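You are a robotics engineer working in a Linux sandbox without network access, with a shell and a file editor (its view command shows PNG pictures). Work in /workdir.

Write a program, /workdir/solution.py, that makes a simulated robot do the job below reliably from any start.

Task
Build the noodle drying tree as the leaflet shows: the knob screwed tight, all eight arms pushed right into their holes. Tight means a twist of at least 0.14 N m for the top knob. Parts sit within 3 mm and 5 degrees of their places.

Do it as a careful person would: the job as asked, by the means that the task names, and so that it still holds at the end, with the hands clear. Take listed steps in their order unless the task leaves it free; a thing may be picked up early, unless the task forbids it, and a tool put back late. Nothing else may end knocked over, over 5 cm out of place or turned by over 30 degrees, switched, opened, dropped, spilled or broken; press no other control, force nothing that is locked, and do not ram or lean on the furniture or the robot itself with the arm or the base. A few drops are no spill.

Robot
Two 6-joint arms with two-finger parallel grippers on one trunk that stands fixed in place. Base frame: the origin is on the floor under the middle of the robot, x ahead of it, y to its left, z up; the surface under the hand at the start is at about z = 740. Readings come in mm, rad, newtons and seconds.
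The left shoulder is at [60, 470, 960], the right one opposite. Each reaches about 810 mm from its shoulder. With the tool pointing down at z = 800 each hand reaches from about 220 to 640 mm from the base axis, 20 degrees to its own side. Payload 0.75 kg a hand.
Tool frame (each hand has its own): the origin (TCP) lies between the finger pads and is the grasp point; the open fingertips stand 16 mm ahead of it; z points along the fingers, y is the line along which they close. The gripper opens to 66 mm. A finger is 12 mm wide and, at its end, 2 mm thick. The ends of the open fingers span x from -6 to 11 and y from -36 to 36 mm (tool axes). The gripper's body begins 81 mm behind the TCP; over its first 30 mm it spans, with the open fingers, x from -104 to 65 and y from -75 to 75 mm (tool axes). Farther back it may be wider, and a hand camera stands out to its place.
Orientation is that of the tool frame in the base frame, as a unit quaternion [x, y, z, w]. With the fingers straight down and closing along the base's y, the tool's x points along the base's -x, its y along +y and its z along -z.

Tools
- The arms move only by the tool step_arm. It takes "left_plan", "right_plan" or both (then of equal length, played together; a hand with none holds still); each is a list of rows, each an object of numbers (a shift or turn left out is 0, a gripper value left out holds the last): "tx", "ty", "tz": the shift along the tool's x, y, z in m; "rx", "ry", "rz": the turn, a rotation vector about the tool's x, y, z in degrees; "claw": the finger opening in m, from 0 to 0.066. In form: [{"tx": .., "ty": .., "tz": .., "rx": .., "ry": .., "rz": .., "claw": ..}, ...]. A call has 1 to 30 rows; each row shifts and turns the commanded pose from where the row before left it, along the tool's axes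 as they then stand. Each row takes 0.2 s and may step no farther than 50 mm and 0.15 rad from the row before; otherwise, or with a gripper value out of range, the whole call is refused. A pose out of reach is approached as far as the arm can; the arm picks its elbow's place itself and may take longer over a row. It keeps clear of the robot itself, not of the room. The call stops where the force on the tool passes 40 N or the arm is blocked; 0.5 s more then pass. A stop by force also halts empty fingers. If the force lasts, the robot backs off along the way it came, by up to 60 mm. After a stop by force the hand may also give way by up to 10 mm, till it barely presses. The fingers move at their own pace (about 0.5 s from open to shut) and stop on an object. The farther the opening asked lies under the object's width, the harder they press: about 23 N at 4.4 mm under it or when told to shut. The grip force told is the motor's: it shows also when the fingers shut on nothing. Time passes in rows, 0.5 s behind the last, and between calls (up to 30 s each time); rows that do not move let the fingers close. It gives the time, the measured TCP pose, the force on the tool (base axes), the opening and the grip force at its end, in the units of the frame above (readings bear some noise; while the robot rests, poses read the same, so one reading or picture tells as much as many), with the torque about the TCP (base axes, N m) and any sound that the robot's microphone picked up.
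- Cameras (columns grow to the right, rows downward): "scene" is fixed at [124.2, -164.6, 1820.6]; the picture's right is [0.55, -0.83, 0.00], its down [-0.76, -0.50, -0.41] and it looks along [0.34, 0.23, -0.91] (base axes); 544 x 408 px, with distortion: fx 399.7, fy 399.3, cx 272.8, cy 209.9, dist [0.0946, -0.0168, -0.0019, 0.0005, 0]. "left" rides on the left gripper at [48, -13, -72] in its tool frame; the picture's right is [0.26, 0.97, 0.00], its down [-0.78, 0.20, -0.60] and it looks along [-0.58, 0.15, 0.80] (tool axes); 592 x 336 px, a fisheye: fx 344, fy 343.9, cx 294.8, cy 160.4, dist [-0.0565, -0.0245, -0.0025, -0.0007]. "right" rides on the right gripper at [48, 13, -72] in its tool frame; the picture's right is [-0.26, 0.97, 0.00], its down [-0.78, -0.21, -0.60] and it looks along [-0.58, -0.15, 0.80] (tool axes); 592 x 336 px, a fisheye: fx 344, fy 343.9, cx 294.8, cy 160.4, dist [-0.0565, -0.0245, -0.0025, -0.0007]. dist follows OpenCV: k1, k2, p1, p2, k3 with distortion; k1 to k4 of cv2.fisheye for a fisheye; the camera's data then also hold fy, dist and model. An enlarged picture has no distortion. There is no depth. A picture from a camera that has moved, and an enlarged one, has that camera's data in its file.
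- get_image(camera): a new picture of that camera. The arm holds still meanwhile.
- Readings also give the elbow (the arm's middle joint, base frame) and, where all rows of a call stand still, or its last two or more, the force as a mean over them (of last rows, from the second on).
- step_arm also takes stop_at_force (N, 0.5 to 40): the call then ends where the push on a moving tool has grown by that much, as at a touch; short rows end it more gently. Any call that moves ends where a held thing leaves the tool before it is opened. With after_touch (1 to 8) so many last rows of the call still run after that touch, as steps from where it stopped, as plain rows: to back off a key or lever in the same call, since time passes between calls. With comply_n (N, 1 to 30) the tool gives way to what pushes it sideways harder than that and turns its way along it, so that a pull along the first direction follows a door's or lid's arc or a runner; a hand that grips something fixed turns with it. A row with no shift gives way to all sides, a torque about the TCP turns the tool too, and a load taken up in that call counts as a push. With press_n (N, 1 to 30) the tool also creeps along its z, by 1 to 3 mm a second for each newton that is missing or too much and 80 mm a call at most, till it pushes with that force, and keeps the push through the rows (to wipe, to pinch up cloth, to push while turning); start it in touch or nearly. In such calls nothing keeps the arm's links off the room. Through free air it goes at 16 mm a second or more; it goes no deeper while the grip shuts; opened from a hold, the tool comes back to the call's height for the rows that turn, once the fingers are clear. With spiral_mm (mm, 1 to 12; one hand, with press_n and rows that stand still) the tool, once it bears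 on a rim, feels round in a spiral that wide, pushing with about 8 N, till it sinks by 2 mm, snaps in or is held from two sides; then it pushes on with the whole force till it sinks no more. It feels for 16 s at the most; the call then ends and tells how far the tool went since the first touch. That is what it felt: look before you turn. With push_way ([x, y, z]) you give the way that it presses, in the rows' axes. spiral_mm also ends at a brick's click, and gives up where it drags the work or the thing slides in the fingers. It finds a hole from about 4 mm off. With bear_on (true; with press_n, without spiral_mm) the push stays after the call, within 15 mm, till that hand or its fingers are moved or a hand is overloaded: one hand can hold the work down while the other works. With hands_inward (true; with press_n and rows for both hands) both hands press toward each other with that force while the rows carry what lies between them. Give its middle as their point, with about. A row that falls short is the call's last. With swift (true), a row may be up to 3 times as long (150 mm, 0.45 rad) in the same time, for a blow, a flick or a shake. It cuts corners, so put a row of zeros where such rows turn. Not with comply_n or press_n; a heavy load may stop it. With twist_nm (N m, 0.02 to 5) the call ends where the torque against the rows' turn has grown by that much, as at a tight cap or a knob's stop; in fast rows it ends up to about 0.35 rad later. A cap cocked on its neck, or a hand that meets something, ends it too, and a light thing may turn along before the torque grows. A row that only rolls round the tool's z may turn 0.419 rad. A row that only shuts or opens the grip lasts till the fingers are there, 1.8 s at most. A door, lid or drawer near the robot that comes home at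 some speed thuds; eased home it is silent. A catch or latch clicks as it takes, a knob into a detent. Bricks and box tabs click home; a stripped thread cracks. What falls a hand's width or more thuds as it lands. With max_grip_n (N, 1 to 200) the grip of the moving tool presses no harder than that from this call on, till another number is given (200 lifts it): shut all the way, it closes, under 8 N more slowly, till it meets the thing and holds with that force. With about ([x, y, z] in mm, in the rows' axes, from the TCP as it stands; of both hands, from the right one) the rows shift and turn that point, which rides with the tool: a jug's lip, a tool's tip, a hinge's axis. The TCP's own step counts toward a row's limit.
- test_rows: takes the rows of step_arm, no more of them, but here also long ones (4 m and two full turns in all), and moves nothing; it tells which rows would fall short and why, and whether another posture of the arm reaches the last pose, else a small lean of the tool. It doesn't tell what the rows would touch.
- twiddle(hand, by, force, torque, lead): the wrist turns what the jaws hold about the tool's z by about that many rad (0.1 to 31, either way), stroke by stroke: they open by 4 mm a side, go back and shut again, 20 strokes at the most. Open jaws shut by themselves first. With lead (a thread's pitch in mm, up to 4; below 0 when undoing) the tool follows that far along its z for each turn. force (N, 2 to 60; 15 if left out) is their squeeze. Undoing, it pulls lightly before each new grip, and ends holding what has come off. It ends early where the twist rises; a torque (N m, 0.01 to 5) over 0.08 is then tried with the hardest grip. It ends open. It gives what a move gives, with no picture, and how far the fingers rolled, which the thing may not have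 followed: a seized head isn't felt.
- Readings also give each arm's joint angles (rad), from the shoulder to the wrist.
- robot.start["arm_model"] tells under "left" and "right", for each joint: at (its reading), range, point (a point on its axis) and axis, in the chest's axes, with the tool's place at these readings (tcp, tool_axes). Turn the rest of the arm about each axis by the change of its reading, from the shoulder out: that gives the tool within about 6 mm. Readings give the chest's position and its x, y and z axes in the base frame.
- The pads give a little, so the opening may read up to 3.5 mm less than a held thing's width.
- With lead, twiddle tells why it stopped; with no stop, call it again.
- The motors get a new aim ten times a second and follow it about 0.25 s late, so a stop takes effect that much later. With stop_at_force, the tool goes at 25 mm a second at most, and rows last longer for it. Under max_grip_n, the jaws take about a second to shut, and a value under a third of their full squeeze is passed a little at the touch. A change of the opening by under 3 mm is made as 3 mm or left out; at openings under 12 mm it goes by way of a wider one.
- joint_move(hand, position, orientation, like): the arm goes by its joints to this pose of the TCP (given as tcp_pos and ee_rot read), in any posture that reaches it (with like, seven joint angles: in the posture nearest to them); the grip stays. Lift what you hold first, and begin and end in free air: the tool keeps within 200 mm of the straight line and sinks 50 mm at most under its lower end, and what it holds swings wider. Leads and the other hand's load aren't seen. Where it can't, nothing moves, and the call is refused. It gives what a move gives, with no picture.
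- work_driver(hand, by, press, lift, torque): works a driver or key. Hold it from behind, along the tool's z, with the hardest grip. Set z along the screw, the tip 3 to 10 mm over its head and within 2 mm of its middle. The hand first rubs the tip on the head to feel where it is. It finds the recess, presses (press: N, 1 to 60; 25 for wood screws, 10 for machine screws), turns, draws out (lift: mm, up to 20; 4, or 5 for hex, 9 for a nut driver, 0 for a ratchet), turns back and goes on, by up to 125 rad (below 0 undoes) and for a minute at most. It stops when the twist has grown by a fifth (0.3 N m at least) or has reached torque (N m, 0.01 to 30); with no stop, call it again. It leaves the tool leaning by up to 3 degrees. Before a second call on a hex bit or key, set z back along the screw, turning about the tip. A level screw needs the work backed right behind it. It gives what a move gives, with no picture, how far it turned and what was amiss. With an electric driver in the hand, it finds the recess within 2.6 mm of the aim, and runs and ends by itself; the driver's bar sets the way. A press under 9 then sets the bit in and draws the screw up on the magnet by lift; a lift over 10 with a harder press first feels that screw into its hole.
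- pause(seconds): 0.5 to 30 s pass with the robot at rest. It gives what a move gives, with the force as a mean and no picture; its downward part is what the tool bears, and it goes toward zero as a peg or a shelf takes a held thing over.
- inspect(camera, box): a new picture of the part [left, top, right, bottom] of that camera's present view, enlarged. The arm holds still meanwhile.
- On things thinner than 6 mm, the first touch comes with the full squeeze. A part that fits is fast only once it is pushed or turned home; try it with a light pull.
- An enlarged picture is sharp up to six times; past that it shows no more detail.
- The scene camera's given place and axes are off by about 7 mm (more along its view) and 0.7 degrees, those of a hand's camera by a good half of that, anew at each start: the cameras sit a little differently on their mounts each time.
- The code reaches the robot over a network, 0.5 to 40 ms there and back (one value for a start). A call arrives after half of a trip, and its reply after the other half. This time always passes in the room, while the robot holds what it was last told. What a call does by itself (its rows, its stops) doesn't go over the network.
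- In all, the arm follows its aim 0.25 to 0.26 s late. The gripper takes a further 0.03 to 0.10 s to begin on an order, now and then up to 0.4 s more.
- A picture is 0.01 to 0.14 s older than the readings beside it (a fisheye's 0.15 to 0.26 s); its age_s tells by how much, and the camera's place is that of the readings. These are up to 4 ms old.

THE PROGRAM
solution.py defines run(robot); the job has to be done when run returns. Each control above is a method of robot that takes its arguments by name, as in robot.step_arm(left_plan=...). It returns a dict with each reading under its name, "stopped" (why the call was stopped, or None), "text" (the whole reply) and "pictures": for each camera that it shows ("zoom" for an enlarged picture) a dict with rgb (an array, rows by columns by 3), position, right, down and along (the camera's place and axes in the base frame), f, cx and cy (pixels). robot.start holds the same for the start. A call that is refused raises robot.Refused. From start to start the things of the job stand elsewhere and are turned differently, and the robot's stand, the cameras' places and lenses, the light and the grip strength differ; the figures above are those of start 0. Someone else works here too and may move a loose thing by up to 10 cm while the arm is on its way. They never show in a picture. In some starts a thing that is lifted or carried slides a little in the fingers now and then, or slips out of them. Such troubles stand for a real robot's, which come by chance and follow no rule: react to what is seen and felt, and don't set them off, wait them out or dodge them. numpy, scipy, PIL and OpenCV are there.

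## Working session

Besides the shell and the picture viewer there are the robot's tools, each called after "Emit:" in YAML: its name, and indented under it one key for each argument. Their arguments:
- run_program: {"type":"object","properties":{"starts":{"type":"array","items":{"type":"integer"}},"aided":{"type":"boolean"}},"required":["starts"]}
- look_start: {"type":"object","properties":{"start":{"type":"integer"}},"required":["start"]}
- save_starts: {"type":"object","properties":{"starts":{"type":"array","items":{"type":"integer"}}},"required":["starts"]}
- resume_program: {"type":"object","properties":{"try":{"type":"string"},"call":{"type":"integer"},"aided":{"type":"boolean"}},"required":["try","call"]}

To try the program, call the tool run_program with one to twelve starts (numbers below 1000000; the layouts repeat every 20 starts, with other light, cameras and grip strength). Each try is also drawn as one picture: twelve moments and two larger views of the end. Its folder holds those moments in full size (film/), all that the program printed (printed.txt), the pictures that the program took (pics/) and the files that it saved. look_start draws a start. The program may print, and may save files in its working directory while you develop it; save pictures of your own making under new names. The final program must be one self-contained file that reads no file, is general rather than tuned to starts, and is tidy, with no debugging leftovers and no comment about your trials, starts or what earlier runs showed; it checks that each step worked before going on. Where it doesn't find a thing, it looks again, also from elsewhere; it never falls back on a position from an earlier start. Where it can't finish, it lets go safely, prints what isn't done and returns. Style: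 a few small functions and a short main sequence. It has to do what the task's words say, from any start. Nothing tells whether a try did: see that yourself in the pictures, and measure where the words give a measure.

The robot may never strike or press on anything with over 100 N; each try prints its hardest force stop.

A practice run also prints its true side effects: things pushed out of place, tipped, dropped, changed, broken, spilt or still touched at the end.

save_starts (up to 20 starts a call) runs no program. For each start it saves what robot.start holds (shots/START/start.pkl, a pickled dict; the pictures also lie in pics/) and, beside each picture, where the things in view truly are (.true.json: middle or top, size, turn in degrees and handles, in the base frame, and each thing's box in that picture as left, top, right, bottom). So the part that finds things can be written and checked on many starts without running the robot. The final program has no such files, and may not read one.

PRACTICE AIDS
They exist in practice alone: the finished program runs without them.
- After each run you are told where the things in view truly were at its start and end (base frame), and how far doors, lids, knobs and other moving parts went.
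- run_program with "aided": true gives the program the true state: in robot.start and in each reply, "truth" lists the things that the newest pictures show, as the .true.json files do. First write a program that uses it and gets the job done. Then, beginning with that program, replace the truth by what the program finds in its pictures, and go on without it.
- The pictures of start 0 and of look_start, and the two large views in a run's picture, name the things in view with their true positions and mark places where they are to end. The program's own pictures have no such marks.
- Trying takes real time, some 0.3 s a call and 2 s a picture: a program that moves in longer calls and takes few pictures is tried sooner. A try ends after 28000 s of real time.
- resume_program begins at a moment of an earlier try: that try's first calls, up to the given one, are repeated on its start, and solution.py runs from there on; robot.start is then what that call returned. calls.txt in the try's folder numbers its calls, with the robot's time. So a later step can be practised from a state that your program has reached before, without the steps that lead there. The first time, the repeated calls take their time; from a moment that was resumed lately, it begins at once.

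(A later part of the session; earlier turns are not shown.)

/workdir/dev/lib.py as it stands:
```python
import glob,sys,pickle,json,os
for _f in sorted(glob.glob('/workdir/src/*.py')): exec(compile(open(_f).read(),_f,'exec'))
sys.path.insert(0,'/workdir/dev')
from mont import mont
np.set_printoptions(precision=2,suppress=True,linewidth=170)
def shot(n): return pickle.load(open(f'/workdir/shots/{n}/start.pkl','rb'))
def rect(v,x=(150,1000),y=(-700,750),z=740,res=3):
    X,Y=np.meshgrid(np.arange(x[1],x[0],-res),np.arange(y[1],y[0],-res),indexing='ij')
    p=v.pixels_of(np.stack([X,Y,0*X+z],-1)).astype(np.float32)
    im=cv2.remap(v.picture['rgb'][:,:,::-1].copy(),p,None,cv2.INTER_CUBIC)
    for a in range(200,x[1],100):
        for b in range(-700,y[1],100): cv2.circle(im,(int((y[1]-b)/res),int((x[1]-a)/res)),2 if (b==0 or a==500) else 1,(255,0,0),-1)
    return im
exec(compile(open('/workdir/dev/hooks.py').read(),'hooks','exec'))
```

```bash
cd /workdir && cat src/50_workshop.py src/55_search.py src/57_survey.py
```

```text
# ---------------------------------------------------------------- the workshop

TUCKED = -0.35, 1.5


def spread(mm, degrees):
    """Spreads for a pose; each may be one number or three, in base axes."""
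    return np.r_[np.broadcast_to(mm, 3), np.broadcast_to(degrees, 3) * DEG] + 1e-6


class Room:
    """What one arm and its load have to keep clear of as things stand now, or once it is alone."""

    def __init__(self, shop, arm, without=(), alone=False):
        self.arm, partner = arm, shop.partner(arm)
        self.load = [(t.shape, inv(arm.T) @ t.T) for t in shop.things if t.rides_on(arm)]
        standing = [(t.shape, t.T) for t in shop.things if not t.rides_on(arm) and t not in without] + shop.keep_out
        self.large = [(shape, inv(T)) for shape, T in standing if shape.solids[0].radius > 100]
        self.points = np.vstack([apply(T, shape.skin) for shape, T in standing] + [np.zeros((1, 3))])
        self.partner = np.vstack([apply(T, shape.skin) for shape, T in partner.body(partner.rest if alone else partner.q, partner.gap)])

    def clearance(self, q, gap, loaded=False):
        least, tool = 100.0, self.arm.forward(q)
        for shape, T in self.arm.body(q, gap) + [(shape, tool @ grip) for shape, grip in self.load if loaded]:
            corners, back = apply(T, shape.corners), inv(T)
            least = min(least, corners[:, 2].min() - TABLE, shape.distance(apply(back, self.points)),
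                        shape.distance(apply(back, self.partner)) - 10,
                        *(large.distance(apply(N, corners)) for large, N in self.large))
        return least

    def route(self, goal):
        """Postures between which the arm can swing to the goal, or None."""
        arm, start, gap = self.arm, self.arm.q, self.arm.gap
        ends = self.clearance(start, gap, True), self.clearance(goal, gap, True)

        def is_free(path):
            legs = [between(arm, a, b, 20) for a, b in zip(path, path[1:])]
            steps = [q for leg in legs for q in leg]
            return all(self.clearance(steps[k], gap, True) > min(25, ends[0] - 2 + 3 * k, ends[1] - 2 + 3 * (len(steps) - 1 - k))
                       for k in sorted(range(len(steps)), key=lambda k: k % 5))

        def ways_out(q):
            """Postures to pass on leaving q: raised, drawn in, backed off, or with the arm tucked up."""
            T = arm.forward(q)
            inward = unit((arm.shoulder - T[:3, 3]) * [1, 1, 0])
            shifts = (70, 0, 0), (0, 0, 70), (150, 40, 0), (60, 0, 120), (230, 100, 0), (100, 180, 0)
            found = [(norm(s), arm.solve(pose(s[0] * UP + s[1] * inward - s[2] * T[:3, 2]) @ T, q)) for s in shifts]
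            found = [(length, [q, p]) for length, p in found if p is not None]
            return [(0, [q])] + found + [(400 + length, way + [np.r_[q[0], TUCKED, q[3:]]]) for length, way in found[:2]]

        for (_, out), (_, back) in sorted(itertools.product(ways_out(start), ways_out(goal)), key=lambda p: p[0][0] + p[1][0]):
            if is_free(out + back[::-1]):
                return out + back[::-1]
        return None


def between(arm, a, b, step):
    """Postures from a to b, about step apart at the tool."""
    ways = [gap_to(arm.forward(a + (b - a) * s), arm.forward(a + (b - a) * (s + 0.25))) for s in (0, 0.25, 0.5, 0.75)]
    length = max(sum(max(norm(way[:3]), 250 * norm(way[3:])) for way in ways), 150 * np.abs(b - a).max())
    count = int(np.ceil(length / step - 0.01))
    return [a + (b - a) * (k + 1) / count for k in range(count)]


def placed(view):
    """A hand's view, placed by its arm's calibration."""
    q = view.angles + view.arm.offset
    view.T = view.arm.forward(q) @ view.arm.camera
    view.screens = [(shape, inv(view.T) @ T) for shape, T in view.arm.body(q, view.gap)[:2] + view.beside]
    return view


class Workshop:
    """The two arms and what is known of the things on the table."""

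    def __init__(self, robot):
        self.robot, readings = robot, dict(robot.start)
        self.left, self.right = Arm(robot, 'left', readings), Arm(robot, 'right', readings)
        self.things, self.keep_out, self.table_edge = [], [], 0.0
        self.last_seen, self.ruled_out = [], {}

    def partner(self, arm):
        return self.right if arm is self.left else self.left

    def nearest_first(self, point):
        return sorted((self.left, self.right), key=lambda arm: norm(arm.shoulder - point))

    def all(self, kind):
        return [thing for thing in self.things if thing.kind == kind]

    def __getitem__(self, kind):
        return self.all(kind)[0]

    def loose(self):
        return [thing for thing in self.things if thing.carrier is None]

    def room_at(self, points, things):
        """How far points on the table are from its near edge, from the zones to keep out of and from these things."""
        shapes = [(thing.shape, thing.T) for thing in things] + self.keep_out
        sides = [ConvexHull(apply(T, shape.corners)[:, :2]).equations for shape, T in shapes]
        return np.min([points[..., 0] - self.table_edge] + [(points[..., :2] @ s[:, :2].T + s[:, 2]).max(-1) for s in sides], 0)

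    def park(self, arm):
        if np.abs(arm.q - arm.rest).max() > 0.2:
            self.travel(arm, arm.rest)

    def travel(self, arm, goal):
        """Swing the arm to a posture by a free way."""
        route = Room(self, arm).route(goal)
        if route is None:
            raise Trouble(f'no free way for the {arm.side} arm')
        steps = [q for a, b in zip(route, route[1:]) for q in between(arm, a, b, 6)]
        for straight_wrist, stretch in itertools.groupby(steps, key=lambda q: abs(q[4]) < 0.16):
            stretch = list(stretch)
            if straight_wrist:
                arm.swing(stretch[-1])
            else:
                eased = 0.5 - 0.5 * np.cos(np.linspace(0, np.pi, len(stretch) // 4 + 3)[1:])
                arm.follow([stretch[k] for k in np.round(eased * (len(stretch) - 1)).astype(int)])

    def look(self, arm, points=None):
        """A view from the arm's camera, enlarged around the points if there are any."""
        arm.call('pause', seconds=0.5)
        if points is None:
            picture = self.robot.get_image(camera=arm.side)['pictures'][arm.side]
        else:
            window = Lens(arm.picture).window(apply(inv(arm.T @ arm.camera), points))
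            picture = self.robot.inspect(camera=arm.side, box=window)['pictures']['zoom']
        view = View(picture)
        view.arm, view.angles, view.gap = arm, arm.angles(view.told @ inv(arm.told_camera)), arm.gap
        view.poses = {thing: thing.T @ inv(thing.place) for thing in self.things}
        partner = self.partner(arm)
        view.beside = partner.body(partner.q, partner.gap)
        return placed(view)

    def refine(self, views, loose, shaky=(), reach=6.0):
        """Fit the poses of the loose things {thing: spread}, carriers first, and of the shaky views' cameras.

        Returns, for each thing, the share of its outline that found an edge.
        """
        things, shaky = list(loose), list(shaky)
        poses = [thing.T for thing in things]
        then = [[view.poses[t] @ t.place if isinstance(t.carrier, Arm) else t.T for t in things] for view in views]
        hidden = [(t.shape, t.T) for t in self.things if t not in loose]

        def moved(stood, x):
            shifts = {}
            for thing, T, dx in zip(things, stood, x.reshape(-1, 6)):
                shifts[thing] = shifts.get(thing.carrier, np.eye(4)) @ nudged(T, dx) @ inv(T)
            return [shifts[thing] @ T for thing, T in zip(things, stood)]

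        def model(x):
            sway = dict(zip(shaky, x.reshape(-1, 6)[len(things):]))
            cameras = [inv(nudged(view.T, sway[view]) if view in sway else view.T) for view in views]
            return [camera @ T for camera, stood in zip(cameras, then) for T in moved(stood, x)]

        spreads = np.concatenate([*loose.values()] + [spread(1.5, 0.3)] * len(shaky))
        x = None
        for grain, reaches in (reach / 10, (10, 7, 5)), (reach / 25, (7, 4)), (reach / 60, (5, 3, 2.5)):
            coarse = [v.shrunk(grain * v.f[0] / max(norm(v.T[:3, 3] - poses[0][:3, 3]), 80), hidden) for v in views]
            x, found, count = fit([(v, t.shape) for v in coarse for t in things], model, spreads, reaches, x)
        for thing, T in zip(things, moved(poses, x)):
            thing.T = T
        for view, dx in zip(shaky, x.reshape(-1, 6)[len(things):]):
            view.T = nudged(view.T, dx)
        found, count = (a.reshape(len(views), -1).sum(0) for a in (found * count, count))
        return dict(zip(things, found / (count + 10)))

    def watch(self, arm, point, azimuth, dip, distance, subjects=(), unlike=()):
        """Bring the arm's camera to look at a point, as nearly as it can in that azimuth and that steeply down.

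        The azimuth counts from the shoulder's bearing, inward. The direction differs from those of the views unlike.
        """
        partner, room, options = self.partner(arm), Room(self, arm), []
        for aside, steeper, farther, roll in itertools.product(range(-75, 76, 15), (0, -10, -22, 12, 25), (0, 50, 110), (0, 30, -30)):
            heading = bearing(point - arm.shoulder) - arm.sign * (azimuth + aside) * DEG
            q = arm.viewing(point, heading, (dip + steeper) * DEG, distance + farther, roll * DEG)
            if q is not None and abs(q[4]) > 0.2:
                options.append((0.5 * strain(q) + abs(aside) / 20 + abs(steeper) / 15 + farther / 70 + abs(roll) / 80, q))
        screens = partner.body(partner.q, partner.gap) + [(t.shape, t.T) for t in self.things if t not in subjects]
        for _, q in sorted(options, key=lambda option: option[0]):
            eye = (arm.forward(q) @ arm.camera)[:3, 3]
            alike = any(abs(unit(eye - point) @ unit(view.T[:3, 3] - point)) > 0.75 for view in unlike)
            hidden = np.any([solid.hides(apply(inv(T), eye), apply(inv(T), around(point, 14)))
                             for shape, T in screens for solid in shape.solids], 0)
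            if not alike and hidden.mean() < 0.4 and room.clearance(q, arm.gap, True) > 20 and room.route(q):
                return self.travel(arm, q)
        raise Trouble(f'no place for the {arm.side} camera')


# ---------------------------------------------------------------- looking for things

FLIP = pose(R=turn([np.pi, 0, 0]))
LYING = turn([0, np.pi / 2, 0])
KIT = {'post': 1, 'red hub': 1, 'dark hub': 1, 'long sleeve': 1, 'washer': 1, 'short sleeve': 1, 'knob': 1, 'dowel': 8}
SLABS = 'parts board', 'dowel board', 'base'
REDNESS = {'red hub': (0.55, 2), 'dark hub': (0.1, 0.55), 'knob': (0.15, 0.6), 'washer': (-0.1, 0.5)}


def spot_slab(views, kind, low, high, yaws):
    """The pose of a board or the base, found by its being bluer or redder than the table."""
    width, depth, height = np.ptp(SHAPES[kind].solids[0].corners, axis=0)
    plan = Plan(views, low, high, TABLE + height, 6)
    edges = plan.reddening(1.0) if kind == 'base' else -plan.reddening(0.08)
    (points, ways), options = frame(width, depth, 0).outline(UP, 6), []
    for R in map(yawed, yaws):
        scores = plan.scores(edges, points @ R.T, ways @ R.T)
        options.append((scores.max(), R, plan.points.reshape(-1, 3)[scores.argmax()]))
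    _, R, (x, y, _) = max(options, key=lambda option: option[0])
    return pose([x, y, TABLE - SHAPES[kind].corners[:, 2].min()], R)


def ways_to_rest(kind):
    """A part's axes at rest, the height of what it rests on, and the yaws in degrees that differ from above."""
    if kind in ('post', 'dowel'):
        return [(LYING, height, range(0, 180, 3)) for height in (4, 18)]
    return [(np.eye(3), 4, range(0, 90, 15) if 'hub' in kind else [0])] + [(LYING, 4, range(0, 180, 12))] * (kind != 'washer')


def from_above(shape, R):
    eye = 400 * R[2]
    points, ways = shape.outline(eye, 3)
    seen = ~np.any([solid.hides(eye, points) for solid in shape.solids], 0)
    return points[seen] @ R.T, ways[seen] @ R.T


def guesses(shop, views, kind, centre, radius):
    """Poses at which a part's outline shows all round from above, and its colour too."""
    known = [(t.shape, t.T) for t in shop.things if 'board' not in t.kind]
    for R, height, yaws in ways_to_rest(kind):
        points, ways = from_above(SHAPES[kind], R)
        z, rim = TABLE + height - (SHAPES[kind].corners @ R[2]).min(), radius + norm(points).max()
        plan = Plan(views, centre - rim, centre + rim, z + np.median(points[:, 2]), 2.5, known)
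        (least, most), redness = REDNESS.get(kind, (0.0, 0.6)), cv2.blur(plan.redness(), (5, 5))
        possible = (redness > least) & (redness < most) & (shop.room_at(plan.points, []) > 0)
        for point in shop.ruled_out.get(kind, []):
            possible &= level_span(plan.points, point) > 15
        sides = [np.cos(bearing((points / np.ptp(points, axis=0).clip(1)).T) - k * np.pi / 2) > 0.7 for k in range(4)]
        scores = possible * np.array([np.prod([plan.scores(plan.edges, points[s] @ Y.T, ways[s] @ Y.T) for s in sides], 0)
                                      for Y in map(yawed, np.radians(yaws))])
        for _ in range(3):
            k, row, column = np.unravel_index(scores.argmax(), scores.shape)
            if scores.max() > 0.1 ** 4:
                yield pose([*plan.points[row, column, :2], z], yawed(yaws[k] * DEG) @ R)
            scores[:, norm(plan.points - plan.points[row, column]) < 25] = 0


def best_views(views, point):
    def merit(view):
        pixel = view.pixels_of(point)
        return (view.shows(pixel, 20) and view.clear[int(pixel[1]), int(pixel[0])]) / norm(point - view.T[:3, 3])
    return [view for view in sorted(views, key=merit, reverse=True)[:6] if merit(view)]


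def best_fit(shop, views, kind, poses, least):
    """A part at the one of these poses that the views bear out best, or None."""
    options = [(least, None)]
    for T in poses:
        part, near = Thing(kind, T, sure=False), best_views(views, T[:3, 3])
        if len(near) > 1:
            options.append((shop.refine(near, {part: spread(4, [6, 6, 15])})[part], part))
    return max(options, key=lambda option: option[0])[1]


def spot(shop, views, kind, poses, least):
    """Add the part that is at one of these poses, if any is. The knob's and the post's ends take a second look."""
    part = best_fit(shop, views, kind, poses, least)
    if part and kind == 'knob':
        axes = [np.eye(3), FLIP[:3, :3]] + [yawed(k * np.pi / 5) @ LYING for k in range(10)]
        part = best_fit(shop, views, kind, [pose(part.at, R) for R in axes], 0)
    if part and kind == 'post':
        part = best_fit(shop, views, kind, [backed(part.T, s) @ end for s in range(-48, 49, 8) for end in (np.eye(4), FLIP)], 0)
    if part:
        part.level_out(np.pi if kind == 'knob' else 4 * DEG)
        shop.things.append(part)
    return part


def confirm(shop, views, thing, least=0.33, reach=6.0):
    """Refine the pose of a thing that lies still, if the views show it there."""
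    T = thing.T
    if shop.refine(views, {thing: spread([4, 4, 1.5], [1, 1, 5])}, reach=reach)[thing] < least:
        thing.T = T
        return False
    thing.level_out(np.pi if thing.kind == 'knob' else 4 * DEG)
    return True


def sweep(shop, centre):
    """Views of the table all round a point."""
    arm, views = shop.nearest_first(centre)[0], []
    shop.park(shop.partner(arm))
    for shift in (-130, -130), (100, -130), (200, 0), (100, 130), (-130, 130), (-50, 0):
        with suppress(Trouble):
            shop.watch(arm, np.r_[centre[:2] + shift, TABLE], 0, 65, 380, shop.things)
            views.append(shop.look(arm))
    return views


def take_stock(shop, views, centre):
    """Check the loose things that the views show, then look in them for the parts that are missing."""
    for thing in shop.loose():
        near = best_views(views, thing.at)
        if len(near) < 2 or confirm(shop, near, thing):
            continue
        if thing.kind in SLABS:
            T = thing.T
            thing.T = spot_slab(views, thing.kind, thing.at - 260, thing.at + 260, bearing(T[:3, 0]) + np.arange(-44, 45, 2) * DEG)
            thing.T = thing.T if confirm(shop, views, thing) else T
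        else:
            shop.things.remove(thing)
    for kind, count in KIT.items():
        for _ in range(count - len(shop.all(kind))):
            spot(shop, views, kind, guesses(shop, views, kind, centre, 270), 0.35)


def locate(shop, part):
    """Look closely at a loose part, from three sides if need be. Returns the part as it lies there, or None."""
    arm, views = shop.nearest_first(part.at)[0], []
    shop.park(shop.partner(arm))
    for azimuth, dip in (0, 60), (45, 45), (-45, 45):
        with suppress(Trouble):
            shop.watch(arm, part.at, azimuth, dip, 190 + part.shape.solids[0].radius, [part], views)
            views.append(shop.look(arm, np.vstack([part.corners, around(part.at, 55)])))
            if part.sure and confirm(shop, views, part, 0.5):
                return part
    shop.things.remove(part)
    seen = spot(shop, views, part.kind, [part.T, *guesses(shop, views, part.kind, part.at, 30)], 0.42)
    if seen:
        seen.sure = True
    elif part.sure:
        shop.last_seen = [part.at]
    else:
        shop.ruled_out.setdefault(part.kind, []).append(part.at)
    return seen


def find(shop, kind):
    """A loose part of that kind: one that is known, else one near the last place, else one anywhere on the table."""
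    def known():
        parts = sorted((part for part in shop.loose() if part.kind == kind), key=lambda part: -part.at[1])
        return locate(shop, parts[0]) if parts else None

    if part := known():
        return part
    near = shop.table_edge + 150
    for centre in shop.last_seen + [(near, 0), (near, 320), (near, -320), (near + 220, 320), (near + 180, 0)]:
        centre = np.r_[centre[:2], TABLE]
        views = sweep(shop, centre)
        for _ in range(2):
            take_stock(shop, views, centre)
            if part := known():
                return part
    raise Hopeless(f'found no {kind} on the table')


# ---------------------------------------------------------------- the survey

# The left arm's views for the calibration; the right arm's are their mirror images. Per view: the point
# looked at, the azimuth from the shoulder's bearing, the dip, the distance and the roll (mm and degrees).
SCAN = ((450, 150, 40, 70, 450, 0), (450, 300, 20, 80, 350, 0), (600, 300, 20, 60, 400, 0), (450, 300, -20, 40, 450, -90),
        (500, 0, 0, 40, 450, -90), (500, 0, 40, 40, 450, -90), (450, 150, 40, 40, 400, 45), (450, 150, -40, 105, 300, 90))
# Rounds of the calibration, from coarse to fine: how far the pictures are shrunk, and the reaches in pixels.
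ROUNDS = [[(12, (6, 5, 4, 3)), (8, (5, 4, 3))], [(8, (6, 4, 3)), (5, (5, 4))], [(3, (6, 4, 3)), (2, (4, 3)), (1, (4, 3, 2))]]
ROBOT_PLATE = box((-200, 205), (-650, 650), (740, 835))
LEAFLET = Shape(solids=[Solid([(x, y, z) for x, z in ((0, 740), (155, 1010), (400, 740), (400, 1010)) for y in (-620, 0)])])


def scan(shop, arm):
    shop.park(shop.partner(arm))
    for x, y, aside, dip, distance, roll in SCAN:
        point = np.array([x, arm.sign * y, TABLE])
        heading = bearing(point - arm.shoulder) + arm.sign * aside * DEG
        shop.travel(arm, arm.viewing(point, heading, dip * DEG, distance, arm.sign * roll * DEG))
        yield shop.look(arm)


def calibrate(shop, views, things, stages):
    """Fit the joints' offsets, the mounts of shoulders and cameras, and the things' places to the views.

    Returns the share of the outlines that found an edge.
    """
    arms, stood = (shop.left, shop.right), [thing.T for thing in things]
    spreads = np.r_[np.tile(np.r_[np.full(6, 2 * DEG), spread(4, 0.3), spread(1.5, 0.25)], 2), np.tile([50, 50, 0.3], len(things))]
    x = np.zeros(len(spreads))
    x[:36] = np.ravel([np.r_[a.offset, gap_to(a.told_camera, a.camera), gap_to(pose(a.shoulder), a.mount)] for a in arms])

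    def model(x):
        for arm, (offset, camera, mount) in zip(arms, x[:36].reshape(2, 3, 6)):
            arm.offset, arm.camera, arm.mount = offset, nudged(arm.told_camera, camera), nudged(pose(arm.shoulder), mount)
        poses, seen = [slid(T, dx) for T, dx in zip(stood, x[36:].reshape(-1, 3))], []
        for view in views:
            tool = inv(view.arm.camera)
            room = tool @ inv(view.arm.forward(view.angles + view.arm.offset))
            seen += [room @ T for T in poses] + [tool @ pose([0, side * view.gap / 2, 0]) for side in FINGER_EDGES]
        return seen

    shapes = [thing.shape for thing in things] + list(FINGER_EDGES.values())
    for factor, reaches in stages:
        coarse = [view.shrunk(factor) for view in views]
        x, found, count = fit([(view, shape) for view in coarse for shape in shapes], model, spreads, reaches, x)
        model(x)
        views = [placed(view) for view in views]
    for thing, T, dx in zip(things, stood, x[36:].reshape(-1, 3)):
        thing.T = slid(T, dx)
    return np.average(found, weights=count + 1e-6)


def table_edge(views, base):
    plan = Plan(views, (130, -400), (base.at[0] - 110, 400), TABLE, 4)
    return plan.points[0, np.argmax(plan.edges[0].mean(0) * plan.reddening(1.0)[0].mean(0)), 0]


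def survey(shop):
    """Calibrate the arms on the boards and the base, then find the parts."""
    shop.things = []
    shop.keep_out = [(box((150, 1100), (-600, 750), (740, 870)) + box((600, 1100), (-600, 750), (870, 1020)), np.eye(4))]
    left, right = list(scan(shop, shop.left)), list(scan(shop, shop.right))
    slant, square = np.arange(-30, 31, 3) * DEG, np.arange(0, 90, 3) * DEG
    for stages in ROUNDS:
        shop.things = [Thing(kind, spot_slab(views, kind, (200, y0), (800, y1), yaws)) for kind, views, y0, y1, yaws in (
            ('parts board', left, -50, 650, slant), ('dowel board', right, -600, 100, slant), ('base', left + right, -300, 300, square))]
        found = calibrate(shop, left + right, shop.things, stages)
    if found < 0.5:
        raise Trouble('the calibration does not fit the pictures')
    shop.table_edge, rack = table_edge(left + right, shop['base']), shop['dowel board'].T
    shop.keep_out = [(ROBOT_PLATE, np.eye(4)), (LEAFLET, pose([rack[0, 3] + 120, 0, 0]))]
    shop.things += [Thing('dowel', rack @ pose([0, y, 18.5], LYING)) for y in np.arange(-122.5, 123, 35)]
    shop.things += [Thing('post', shop['parts board'].T @ pose([3, 115, 21], LYING))]
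    centre = shop['parts board'].at + [45, 0, 0]
    take_stock(shop, left + right + sweep(shop, centre), centre)
```

```bash
cd /workdir && cat src/60_handle.py src/70_build.py
```

```text
# ---------------------------------------------------------------- taking and carrying

# Per part, in the order of preference: the hand's leans from the part's axis in degrees (below zero with the
# camera toward the part's top), the heights on that axis to grip at, and how far toward the fingertips it lies.
GRIPS = {
    'post': ((68, 76, 84), (-46, -34, -15), (0, 8, 12)),
    'long sleeve': ((55, 65, 75), (20, 32), (0, 6)),
    'dark hub': ((42, 48, 30), (5, 7, 9), (2, 6)),
    'short sleeve': ((45, 55, 65), (4, 10), (0, 6)),
    'red hub': ((25, 35, 15, 45), (4, 6, 8), (2, 6)),
    'washer': ((20, 30, 10), (1.5, 3, 4), (11.5,)),
    'knob': ((0,), (2, 5), (8,)),
    'dowel': ((-60, 60, -75, 75, 90, -90), (20, 0), (7, 12)),
}
PASSING_GRIPS = dict(GRIPS, knob=((48, 35, 0), (0, 2), (8, 11)), dowel=((55, -55, 70, -70), (56, 24), (7, 12)))
WIDTHS = {'post': 14, 'long sleeve': 32, 'short sleeve': 32, 'dark hub': 60, 'red hub': 60, 'washer': 40, 'knob': 29.4, 'dowel': 9}


class Seat:
    """A part's place on its anchor, or in the room. It may go there turned by any multiple of pitch degrees.

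    It comes along -z: it is measured at the height hover, and enters its seat at the height entry.
    """

    def __init__(self, kind, anchor, place, entry, hover, pitch, lying=False):
        self.kind, self.anchor, self.place, self.entry, self.hover, self.pitch = kind, anchor, place, entry, hover, pitch
        turns = [yawed(angle * DEG) for angle in range(0, 360, pitch)]
        self.spins = [a @ LYING @ b for a in turns for b in turns] if lying else turns
        self.spin = self.spins[0]

    def above(self, height):
        return (self.anchor.T if self.anchor else np.eye(4)) @ self.place @ pose([0, 0, height], self.spin)

    def tool(self, part, height):
        return self.above(height) @ inv(part.place)

    def height(self, part):
        return (inv(self.above(0)) @ part.T)[2, 3]

    def engages(self, part):
        """Whether the part is in line with the seat, and no higher than where it hovers."""
        offset = inv(self.above(0)) @ part.T
        return norm(offset[:2, 3]) < 12 and -8 < offset[2, 3] < self.hover + 8 and abs(offset[2, 2]) > 0.95

    def postures(self, arm, grip):
        """The costs, spins and hovering postures with which a part in that grip can be seated, best first."""
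        options, spin = [], self.spin
        for self.spin in self.spins:
            high = arm.solve(self.above(self.hover + 4) @ grip)
            low = None if high is None else arm.solve(self.above(0) @ grip)
            if low is not None:
                upward = max((self.above(0) @ grip)[2, 2] + 0.3, 0)
                options.append((strain(high) + strain(low) + 2 * np.abs(high - low).max() + 3 * upward, self.spin, high))
        self.spin = spin
        return sorted(options, key=lambda option: option[0])

    def choose(self, room, grip):
        """Settle on the best spin for which the hand's way is free; returns the hovering posture or None."""
        for _, self.spin, q in self.postures(room.arm, grip)[:16]:
            path = room.arm.straight(q, self.above(0) @ grip, 25)
            if path and all(room.clearance(p, WIDTHS[self.kind] + 6) > 1 for p in [q] + path):
                return q
        return None


def plan_grasp(shop, arm, part, seat, grips):
    """The best free grasp that also reaches the seat: the tool's pose in the part's frame, and the opening."""
    options, seating = [], {}
    for (i, lean), (j, height), (k, depth) in itertools.product(*map(enumerate, grips)):
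        for azimuth in range(0, 360, 90 if part.kind == 'post' else 15):
            grip = pose([0, 0, height], pointing(azimuth * DEG, lean * DEG)) @ pose([-4.5 * (lean != 0), 0, -depth])
            key = i, j, k, azimuth % seat.pitch
            for side in (np.eye(4), FLIP)[:1 if part.kind in ('post', 'knob') or seat.engages(part) else 2]:
                T = part.T @ side @ grip
                q = arm.solve(T) if T[2, 2] < -0.15 else None
                if q is not None:
                    if key not in seating:
                        seating[key] = min([option[0] for option in seat.postures(arm, grip)] + [np.inf])
                    options.append((strain(q) + seating[key] / 2 + 0.2 * (i + j + k) + 3 * abs(T[2, 1]), key, grip, side, q))
    room, later = (Room(shop, arm, [part], alone) for alone in (part.carrier is not shop.partner(arm), True))
    blocked = set()
    for cost, key, grip, side, q in sorted(options, key=lambda option: option[0])[:400]:
        for opening in np.minimum(WIDTHS[part.kind] + np.array([16, 9]), OPEN):
            if cost < np.inf and key not in blocked and room.clearance(q, opening) > 1.5:
                path = arm.straight(q, backed(part.T @ side @ grip, 55), 14)
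                if path and all(room.clearance(p, opening) > 3 for p in path):
                    if seat.choose(later, grip) is not None:
                        part.T = part.T @ side
                        return grip, opening
                    blocked.add(key)
    return None


def holds(arm, part):
    return abs(arm.gap + 1.5 - WIDTHS[part.kind]) < 3.5


def take(shop, arm, part, grip, opening):
    """Close the hand on a part, after a last look from just before it."""
    arm.set_gap(opening)
    shop.travel(arm, arm.solve(backed(part.T @ grip, 55), arm.solve(part.T @ grip)))
    planned = part.at
    if not confirm(shop, [shop.look(arm, np.vstack([part.corners, around(part.at, 40)]))], part, 0.3, 8):
        raise Trouble(f'the {part.kind} is no longer where it was')
    if norm(part.at - planned) > 7:
        raise Trouble(f'the {part.kind} has moved')
    T = part.T @ grip
    arm.glide(backed(T, 28))
    arm.settle(backed(T, 28), 1.0)
    arm.glide(T, 6)
    arm.settle(T, 0.8, 2)
    arm.set_gap(0)
    if not holds(arm, part):
        let_go(arm, part)
        raise Trouble(f'the fingers did not close on the {part.kind}')
    part.ride_on(arm)


def let_go(arm, part):
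    arm.relax()
    arm.set_gap(WIDTHS[part.kind] + 12)
    arm.glide(backed(arm.T, 45), 8)


def carry(shop, arm, part, seat):
    """Bring a held part to hover over its seat. Returns whether the arm reaches it."""
    q = seat.choose(Room(shop, arm, alone=True), inv(part.place))
    if q is not None:
        shop.park(shop.partner(arm))
        shop.travel(arm, q)
        arm.glide(seat.tool(part, seat.hover), 2)
    return q is not None


def places_to_put_down(shop, kind, taker):
    """Seats on the bare table, the handiest for the taker first."""
    points = np.array([(x, y, TABLE) for x in range(260, 700, 25) for y in range(-500, 560, 25)])
    room = shop.room_at(points, [thing for thing in shop.things if not isinstance(thing.carrier, Arm)])
    half = SHAPES[kind].solids[0].radius
    cost = np.maximum(level_span(points, taker.shoulder), 480) - 2 * np.minimum(room - half, 30)
    for lying in [False, True][kind in ('post', 'dowel'):]:
        height = -SHAPES[kind].corners[:, 0 if lying else 2].min()
        for point in points[np.argsort(cost)][np.sort(cost) < np.inf][room[np.argsort(cost)] > half + 12]:
            yield Seat(kind, None, pose(point + height * UP), 0, 25, 45 if lying else 15, lying)


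def meeting_places(shop, giver):
    """Seats in the air behind the tree, where a dowel lies across between the arms."""
    for x, z in (110, 1030), (40, 1060), (-30, 1080):
        yield Seat('dowel', None, pose([shop['post'].at[0] + x, 0, z], turn([-giver.sign * np.pi / 2, 0, 0])), 0, 0, 15)


def stopovers(shop, arm, seat):
    """Where an arm can leave a part that it cannot bring to its seat."""
    if seat.kind == 'dowel':
        return meeting_places(shop, arm)
    places = places_to_put_down(shop, seat.kind, shop.nearest_first(seat.above(0)[:3, 3])[0])
    return (place for place in places if level_span(place.place[:3, 3], arm.shoulder) < 720)


def fetch(shop, part, seat):
    """Take a part so that it can go to its seat, or else so that it can be passed on."""
    arms = shop.nearest_first(part.at)
    direct = ((arm, seat, GRIPS) for arm in arms)
    passing = ((arm, stop, PASSING_GRIPS) for arm in arms for stop in itertools.islice(stopovers(shop, arm, seat), 0, 60, 4))
    for arm, goal, grips in itertools.chain(direct, passing):
        if grasp := plan_grasp(shop, arm, part, goal, grips[part.kind]):
            shop.park(shop.partner(arm))
            take(shop, arm, part, *grasp)
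            if not seat.engages(part):
                arm.glide(lifted(arm.T, 50))
            return
    raise Trouble(f'no hand can take the {part.kind}')


def put_down(shop, arm, part, seats):
    for seat in seats:
        if carry(shop, arm, part, seat):
            arm.glide(seat.tool(part, 6), 4)
            arm.creep(seat.tool(part, -1.5))
            part.ride_on(None)
            part.sure = False
            return let_go(arm, part)
    raise Trouble(f'no place to put the {part.kind} down')


def hand_over(shop, giver, part, seat):
    taker = shop.partner(giver)
    for meeting in meeting_places(shop, giver):
        if carry(shop, giver, part, meeting) and (grasp := plan_grasp(shop, taker, part, seat, GRIPS[part.kind])):
            giver.relax()
            take(shop, taker, part, *grasp)
            return let_go(giver, part)
    raise Trouble(f'the {part.kind} cannot change hands')


# ---------------------------------------------------------------- building

# For each part of the stack: its middle's height on the post, the height on the post at which it enters, and its pitch.
STACK = {'long sleeve': (-40.5, 98.5, 15), 'dark hub': (21.5, 98.5, 90), 'short sleeve': (53.5, 98.5, 15),
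         'red hub': (85.5, 98.5, 90), 'washer': (103.0, 114.5, 15), 'knob': (121.5, 114.5, 15)}
STUD_TOP, HOLE_DEPTH, THREAD_PITCH, STROKE = 114.5, 18.0, 1.0, 2.8


def half_length(kind):
    return -SHAPES[kind].corners[:, 2].min()


def post_seat(shop):
    return Seat('post', shop['base'], pose([0, 0, half_length('post') - 8]), 24, 32, 90)


def stack_seat(shop, kind):
    middle, entry, pitch = STACK[kind]
    foot = middle - half_length(kind)
    return Seat(kind, shop['post'], pose([0, 0, middle]), entry - foot, STUD_TOP + 6 - foot, pitch)


def dowel_seat(shop, hub, number):
    hole = hole_pose(FIRST_HOLE[hub] + number * np.pi / 2)
    return Seat('dowel', shop[hub], backed(hole, HOLE_DEPTH - half_length('dowel')), HOLE_DEPTH, HOLE_DEPTH + 18, 15)


def play_of_tree(shop, shift):
    """How far the tree may have moved as a whole, and its parts on the post."""
    base, post = shop['base'], next((thing for thing in shop.all('post') if thing.carrier is shop['base']), None)
    if post is None:
        return {base: spread([shift, shift, 1], [0.2, 0.2, 2])}
    post.level_out()
    plays = {'long sleeve': spread([1, 1, 0], 0), 'short sleeve': spread([1, 1, 0], 0), 'washer': spread([0.5, 0.5, 0], 0),
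             'dark hub': spread(0, [0, 0, 1]), 'red hub': spread(0, [0, 0, 1]), 'knob': spread([0, 0, 0.5], 0), 'dowel': spread(0, 0)}
    return {post: spread([shift, shift, 1], [0.3, 0.3, 2]), **{t: plays[t.kind] for t in shop.things if t.rides_on(post)}}


def measure(shop, views, shaky, part, seat, shift=3.0):
    """Fit a part and the tree to the views; if they are not where they were expected, search wider."""
    stood = {thing: thing.place for thing in shop.things}
    for scale in (1, 3):
        for thing, place in stood.items():
            thing.place = place
        found = shop.refine(views, {**play_of_tree(shop, shift * scale), part: spread(shift * scale, 3 * scale)}, shaky, 6 * scale)
        if min(found[part], found[seat.anchor]) > 0.3:
            return
    for thing, place in stood.items():
        thing.place = place
    raise Trouble(f'the {part.kind} or the {seat.anchor.kind} is not seen where it should be')


def outlook(part, seat):
    """The part's leading end, and the points to have in view while it goes in."""
    end = seat.above(seat.hover - half_length(part.kind))[:3, 3]
    return end, np.vstack([around(end, 50), part.corners[norm(part.corners - end) < 160]])


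def enter(shop, arm, part, seat):
    """Start a hovering part into its seat, measured by the other hand's camera from two sides."""
    observer, (end, points), views = shop.partner(arm), outlook(part, seat), []
    arm.settle(seat.tool(part, seat.hover), 1.5)
    arm.relax()
    for azimuth, dip in ((25, 50), (-25, 15)) if part.kind == 'dowel' else ((45, 20), (-25, 20)):
        shop.watch(observer, end, azimuth, dip, 240 if part.kind == 'dowel' else 200, [part, *shop.all('post'), shop['base']], views)
        views.append(shop.look(observer, points))
    measure(shop, views + [shop.look(arm)], views, part, seat)
    if part.kind == 'knob':
        part.T = pose(part.at, aligning(part.axis, -arm.T[:3, 2]) @ part.T[:3, :3])
    arm.settle(seat.tool(part, seat.hover), 1.0, 3)
    arm.creep(seat.tool(part, seat.entry + 2))
    arm.glide(seat.tool(part, seat.entry - (3 if part.kind == 'knob' else 9)), 1.5, 0)
    return views[-1]


def depth_check(shop, arm, part, seat, view):
    """The held part's height over its seat, seen again from where the view was taken."""
    again = shop.look(view.arm, outlook(part, seat)[1])
    again.T = view.T @ inv(view.told) @ again.told
    measure(shop, [again], [], part, seat, 2.0)
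    return seat.height(part)


def push_home(shop, arm, part, seat, view):
    if depth_check(shop, arm, part, seat, view) > seat.entry - 4:
        raise Trouble(f'the {part.kind} did not go in')
    for height in [*np.arange(seat.entry - 39, 8, -30), -2.5]:
        arm.glide(seat.tool(part, height), 2 if part.kind == 'dowel' else 5, 0)
    if part.kind == 'dowel':
        for _ in range(2):
            if depth_check(shop, arm, part, seat, view) > 1:
                arm.glide(seat.tool(part, -6), 2, 0)


def screw_down(arm, knob):
    """Turn the knob stroke by stroke till it resists, then tighten it."""
    for _ in range(9):
        arm.relax()
        start, foot = arm.q[5], arm.T[:3, 3]
        if arm.roll(-STROKE, 0.25, twist_nm=0.2):
            break
        arm.set_gap(WIDTHS['knob'] + 11)
        knob.ride_on(None)
        knob.T = lifted(knob.T, -THREAD_PITCH * (start - arm.q[5]) / (2 * np.pi))
        arm.roll(STROKE)
        arm.settle(pose(foot - THREAD_PITCH * (start + STROKE) / (2 * np.pi) * UP, arm.T[:3, :3]), 0.8, 3)
        arm.relax()
        arm.set_gap(0)
        knob.ride_on(arm)
        if not holds(arm, knob):
            raise Trouble('the knob is no longer between the fingers')
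    else:
        raise Trouble('the knob does not get tight')
    arm.roll(arm.command[5] - 0.2, 0.03)
    twist = abs(arm.reading('moment')[2])
    arm.relax()
    arm.roll(arm.command[5] + 0.05, 0.03)
    return twist


def seat_part(shop, arm, part, seat):
    """Put a held part in its seat and let go, or else pass it on."""
    caught = part.kind == 'knob' and seat.engages(part) and seat.height(part) < seat.entry
    if not seat.engages(part):
        if not carry(shop, arm, part, seat):
            return (hand_over(shop, arm, part, seat) if part.kind == 'dowel'
                    else put_down(shop, arm, part, stopovers(shop, arm, seat)))
    elif not caught:
        seat.spin = min(seat.spins, key=lambda spin: norm(turn_of(part.T[:3, :3].T @ (seat.above(0)[:3, :3] @ seat.spin.T @ spin))))
        arm.glide(seat.tool(part, seat.hover), 5, 0)
    if part.kind != 'knob':
        push_home(shop, arm, part, seat, enter(shop, arm, part, seat))
    else:
        if not caught:
            enter(shop, arm, part, seat)
        seat.tight = screw_down(arm, part) > 0.2
    part.ride_on(seat.anchor)
    let_go(arm, part)


def is_seated(shop, part, seat):
    """Look at a part that has been let go in its seat."""
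    point = seat.above(half_length(part.kind) if part.kind in STACK else 30 - half_length(part.kind))[:3, 3]
    arm = shop.nearest_first(point)[0]
    shop.park(shop.partner(arm))
    shop.watch(arm, point, 0, 60 if part.kind == 'dowel' else 30, 260, shop.things)
    part.ride_on(None)
    try:
        measure(shop, [shop.look(arm, np.vstack([part.corners, around(point, 70)]))], [], part, seat)
    except Trouble:
        shop.things.remove(part)
        shop.last_seen = [point]
        raise
    if not seat.engages(part) or seat.height(part) > 2.0 or (part.kind == 'knob' and not getattr(seat, 'tight', False)):
        return False
    part.ride_on(seat.anchor)
    return True


def recover(shop, seat):
    """After trouble: note what has left a hand, and back empty hands off."""
    for arm in shop.left, shop.right:
        load = next((thing for thing in shop.things if thing.carrier is arm), None)
        if load and not holds(arm, load):
            load.ride_on(None)
            if seat.engages(load) and seat.height(load) < seat.entry:
                load.T = seat.above(0) if load.kind in STACK and load.kind != 'knob' else load.T
            else:
                shop.things.remove(load)
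                shop.last_seen = [load.at]
            let_go(arm, load)


def mount(shop, seat, done):
    """Bring a part to its seat, check it there, and try again after any trouble."""
    for _ in range(14):
        try:
            part = next((t for t in shop.all(seat.kind) if isinstance(t.carrier, Arm) or seat.engages(t)), None)
            if part is None:
                fetch(shop, find(shop, seat.kind), seat)
            elif isinstance(part.carrier, Arm):
                seat_part(shop, part.carrier, part, seat)
            elif is_seated(shop, part, seat):
                return
            else:
                fetch(shop, part, seat)
        except Trouble as trouble:
            print(f'Trying again: {trouble}.')
            with suppress(Trouble):
                recover(shop, seat)
    raise Hopeless(f'the {seat.kind} would not go in its place')
```

```bash
cd /workdir && cat dev/build.sh dev/hooks.py dev/guard.py dev/t6.py dev/t1.py
```

```text
#!/bin/bash
# no argument: the final program; else with hooks and an experiment file
cd /workdir
if [ -z "$1" ]; then cat src/*.py > solution.py; else cat src/*.py dev/hooks.py "$@" dev/guard.py > solution.py; fi
python3 -m py_compile solution.py && rm -rf __pycache__ && wc -l solution.py

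# ======== development hooks (never part of the final program)
import pickle, time, os, traceback
np.set_printoptions(precision=2, suppress=True, linewidth=170)
NAMES = {'weighted tree base': 'base', 'square post': 'post', 'thick washer': 'washer', 'top knob': 'knob', 'dowel arm': 'dowel'}
class Counted:
    def __init__(self, robot, n=0):
        self._r, self.n, self.start, self.Refused, self.last_truth = robot, n, robot.start, robot.Refused, robot.start.get('truth')
    def __getattr__(self, name):
        f = getattr(self._r, name)
        def g(**kw):
            self.n += 1
            r = f(**kw)
            if r.get('truth'): self.last_truth = r['truth']
            return r
        return g
SHOP = []
View.__getstate__ = lambda v: {k: x for k, x in v.__dict__.items() if k not in ('lab', 'clear')}
class _P(pickle.Pickler):
    def persistent_id(self, o):
        if isinstance(o, Counted): return 'robot'
        if isinstance(o, type) and o.__name__ in globals() and globals()[o.__name__] is o and o.__name__ in ('Workshop','Arm','Thing','View','Lens','Shape','Solid','Job','Seat'): return 'cls:' + o.__name__
        for k, v in SHAPES.items():
            if o is v: return 'shape:' + k
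        if o is FOREARM_SHAPE: return 'g:FOREARM_SHAPE'
        for k in (1,-1):
            if o is FINGERS[k]: return 'e:FINGERS[%d]'%k
        for k in PALM:
            if o is PALM[k]: return 'e:PALM[%r]'%k
class _U(pickle.Unpickler):
    def persistent_load(self, pid):
        if pid == 'robot': return self.robot
        a, b = pid.split(':')
        return SHAPES[b] if a == 'shape' else eval(b) if a=='e' else globals()[b]
def dump(obj, name):
    with open(name, 'wb') as f: _P(f).dump(obj)
def load(name, robot=None):
    with open(name, 'rb') as f:
        u = _U(f); u.robot = robot; return u.load()
def checkpoint(shop, name):
    shop.n_calls = shop.robot.n
    dump(shop, f'cp_{name}.pkl'); print(f'CHECKPOINT {name} at call {shop.robot.n} t={shop.left.readings["time_s"]:.0f} cpu={time.process_time():.0f}')
def resume(robot, run, name):
    robot = Counted(robot); shop = load(f'/workdir/runs/{run}/cp_{name}.pkl', robot); robot.n = shop.n_calls; SHOP[:] = [shop]
    return shop
def true_things(truth):
    out = []
    for t in truth:
        n = NAMES.get(t['name'], t['name']); a = np.radians(t['yaw']); c = np.array(t['centre'], float)
        if n not in SHAPES: continue
        if n == 'dowel': c[2] = 762.5; out.append(Thing(n, pose(c, yawed(a) @ turn([0, np.pi / 2, 0]))))
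        elif n == 'post':
            out.append(Thing(n, pose(c, yawed(a + np.pi / 2) @ turn([0, np.pi / 2, 0]))))
            out.append(Thing('parts board', pose(c + yawed(a + np.pi / 2) @ [-3, -115, -21], yawed(a + np.pi / 2))))
        else:
            if n == 'washer': c[2] = t['foot_top_z'][0] + 4.5
            out.append(Thing(n, pose(c, yawed(a))))
    D = np.array([t.at for t in out if t.kind == 'dowel'])
    if len(D) > 1:
        d = D[D[:, 1].argmax()] - D[D[:, 1].argmin()]
        out.append(Thing('dowel board', pose([*D.mean(0)[:2], 744], yawed(bearing(d) - np.pi / 2))))
    return out
def show_truth(shop, *kinds, look=True):
    T = shop.robot.get_image(camera='scene').get('truth', []) if look else shop.robot.last_truth or []
    for t in T:
        if NAMES.get(t['name'], t['name']) in kinds: print('   TRUTH', t['name'], t['centre'], 'yaw', t['yaw'], 'tilt', t['tilt'], t['foot_top_z'])
def draw(view, things, scale=1, color=(0, 255, 0)):
    im = cv2.resize(view.picture['rgb'][:, :, ::-1].copy(), None, fx=scale, fy=scale, interpolation=cv2.INTER_CUBIC)
    items = [(t.shape, inv(view.T) @ t.T) if isinstance(t, Thing) else t for t in things]
    for s, M in items:
        for u in (view.outline(s, M, [i for i in items if i[0] is not s or i[1] is not M], 6.0 / scale)[1] + 0.5) * scale - 0.5:
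            cv2.circle(im, tuple((u * 16).round().astype(int)), 10, color, -1, cv2.LINE_AA, 4)
    return im
def dbg(shop, views, things, tag=''):
    os.makedirs('dbg', exist_ok=True)
    for k, v in enumerate(views): cv2.imwrite(f'dbg/{shop.robot.n:04d}_{k}{tag}.jpg', draw(v, things), [1, 90])
def ps(T): return f'{T[:3,3]} z{T[:3,2]} yaw {np.degrees(bearing(T[:3,0])):.1f}'
def gs(g): return f'{g[:3]} {np.degrees(g[3:])}'
_run = run
def run(robot):
    try: _run(robot)
    except Exception:
        if SHOP: checkpoint(SHOP[0], 'crash')
        raise
import os; os.environ['OPENBLAS_NUM_THREADS']='1'
exec(open('/workdir/dev/t1.py').read())
def one(n):
    global scan, sweep
    shop,views,extra,scene,sw,th,raw=data(n); t0=time.time(); out=f'{n}'
    shop.last_seen=[]; shop.ruled_out={}
    scan=lambda shop,arm: views[:8] if arm is shop.left else views[8:]
    sweep=lambda shop,c: [placed(v) for v in sw]
    survey(shop)
    B=shop['parts board']; Bt=[t for t in th if t.kind=='parts board'][0]; G=B.T@inv(Bt.T)
    for kind in list(KIT)[:-1]:
        if not shop.all(kind): out+=' | MISSING'; continue
        t=shop[kind]
        u=[u for u in th if u.kind==kind][0]; d=norm((apply(G,u.at)-t.at)[:2]); r=[r for r in raw if NAMES.get(r['name'],r['name'])==kind][0]
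        out+=f" | {d:.0f} {t.at[2]-np.mean(r['foot_top_z']):.1f} {np.degrees(np.arccos(t.axis[2].clip(-1,1))):.0f}/{r['tilt']}"+('X' if kind=='post' and t.axis[0]<0 else '')
    out+=f" dz {np.array([t.at[2]-762.5 for t in shop.all('dowel')]).mean():.1f} n={len(shop.all('dowel'))} edge {shop.table_edge}"
    dump((shop,views,extra,scene,sw,th,raw),f'/tmp/sur{n}.pkl')
    return out+f' t={time.time()-t0:.0f}'
if __name__=='__main__': pmap(one,[int(a) for a in sys.argv[1:]] or range(20))
exec(open('/workdir/dev/lib.py').read())
def data(n):
    d=load(glob.glob(f'/workdir/runs/0[23][09]_start{n if n<10 else 100+n}/scan.pkl')[0])
    T={(t['name'],tuple(t['centre'])):t for t in d[-1]}
    return d[:-2]+(true_things(list(T.values())),list(T.values()))
_data = data
def data(n):
    d = _data(n)
    for a in d[0].left, d[0].right: a.mount = pose(a.shoulder); a.rest = np.array([-0.7 * a.sign, -0.5, 2.2, 0.0, 1.2, 0.0])
    for v in d[1] + d[2] + d[4]: v.beside = [(s, v.T @ M) for s, M in v.screens[2:]]
    return d
def pmap(f, items):
    import multiprocessing as mp
    cv2.setNumThreads(1)
    with mp.Pool(2) as p:
        for r in p.imap(f, items): print(r, flush=True)
def up(im, k=1): return cv2.resize(np.ascontiguousarray(im.transpose(1,0,2)[::-1,::-1]),None,fx=k,fy=k,interpolation=cv2.INTER_CUBIC)
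def planim(P): return up((cv2.cvtColor(P.colours/LAB_WEIGHTS,cv2.COLOR_Lab2BGR)*255).astype(np.uint8))
def grey(m): return up(np.repeat(np.uint8(np.clip(m,0,1)*255)[...,None],3,2))
```

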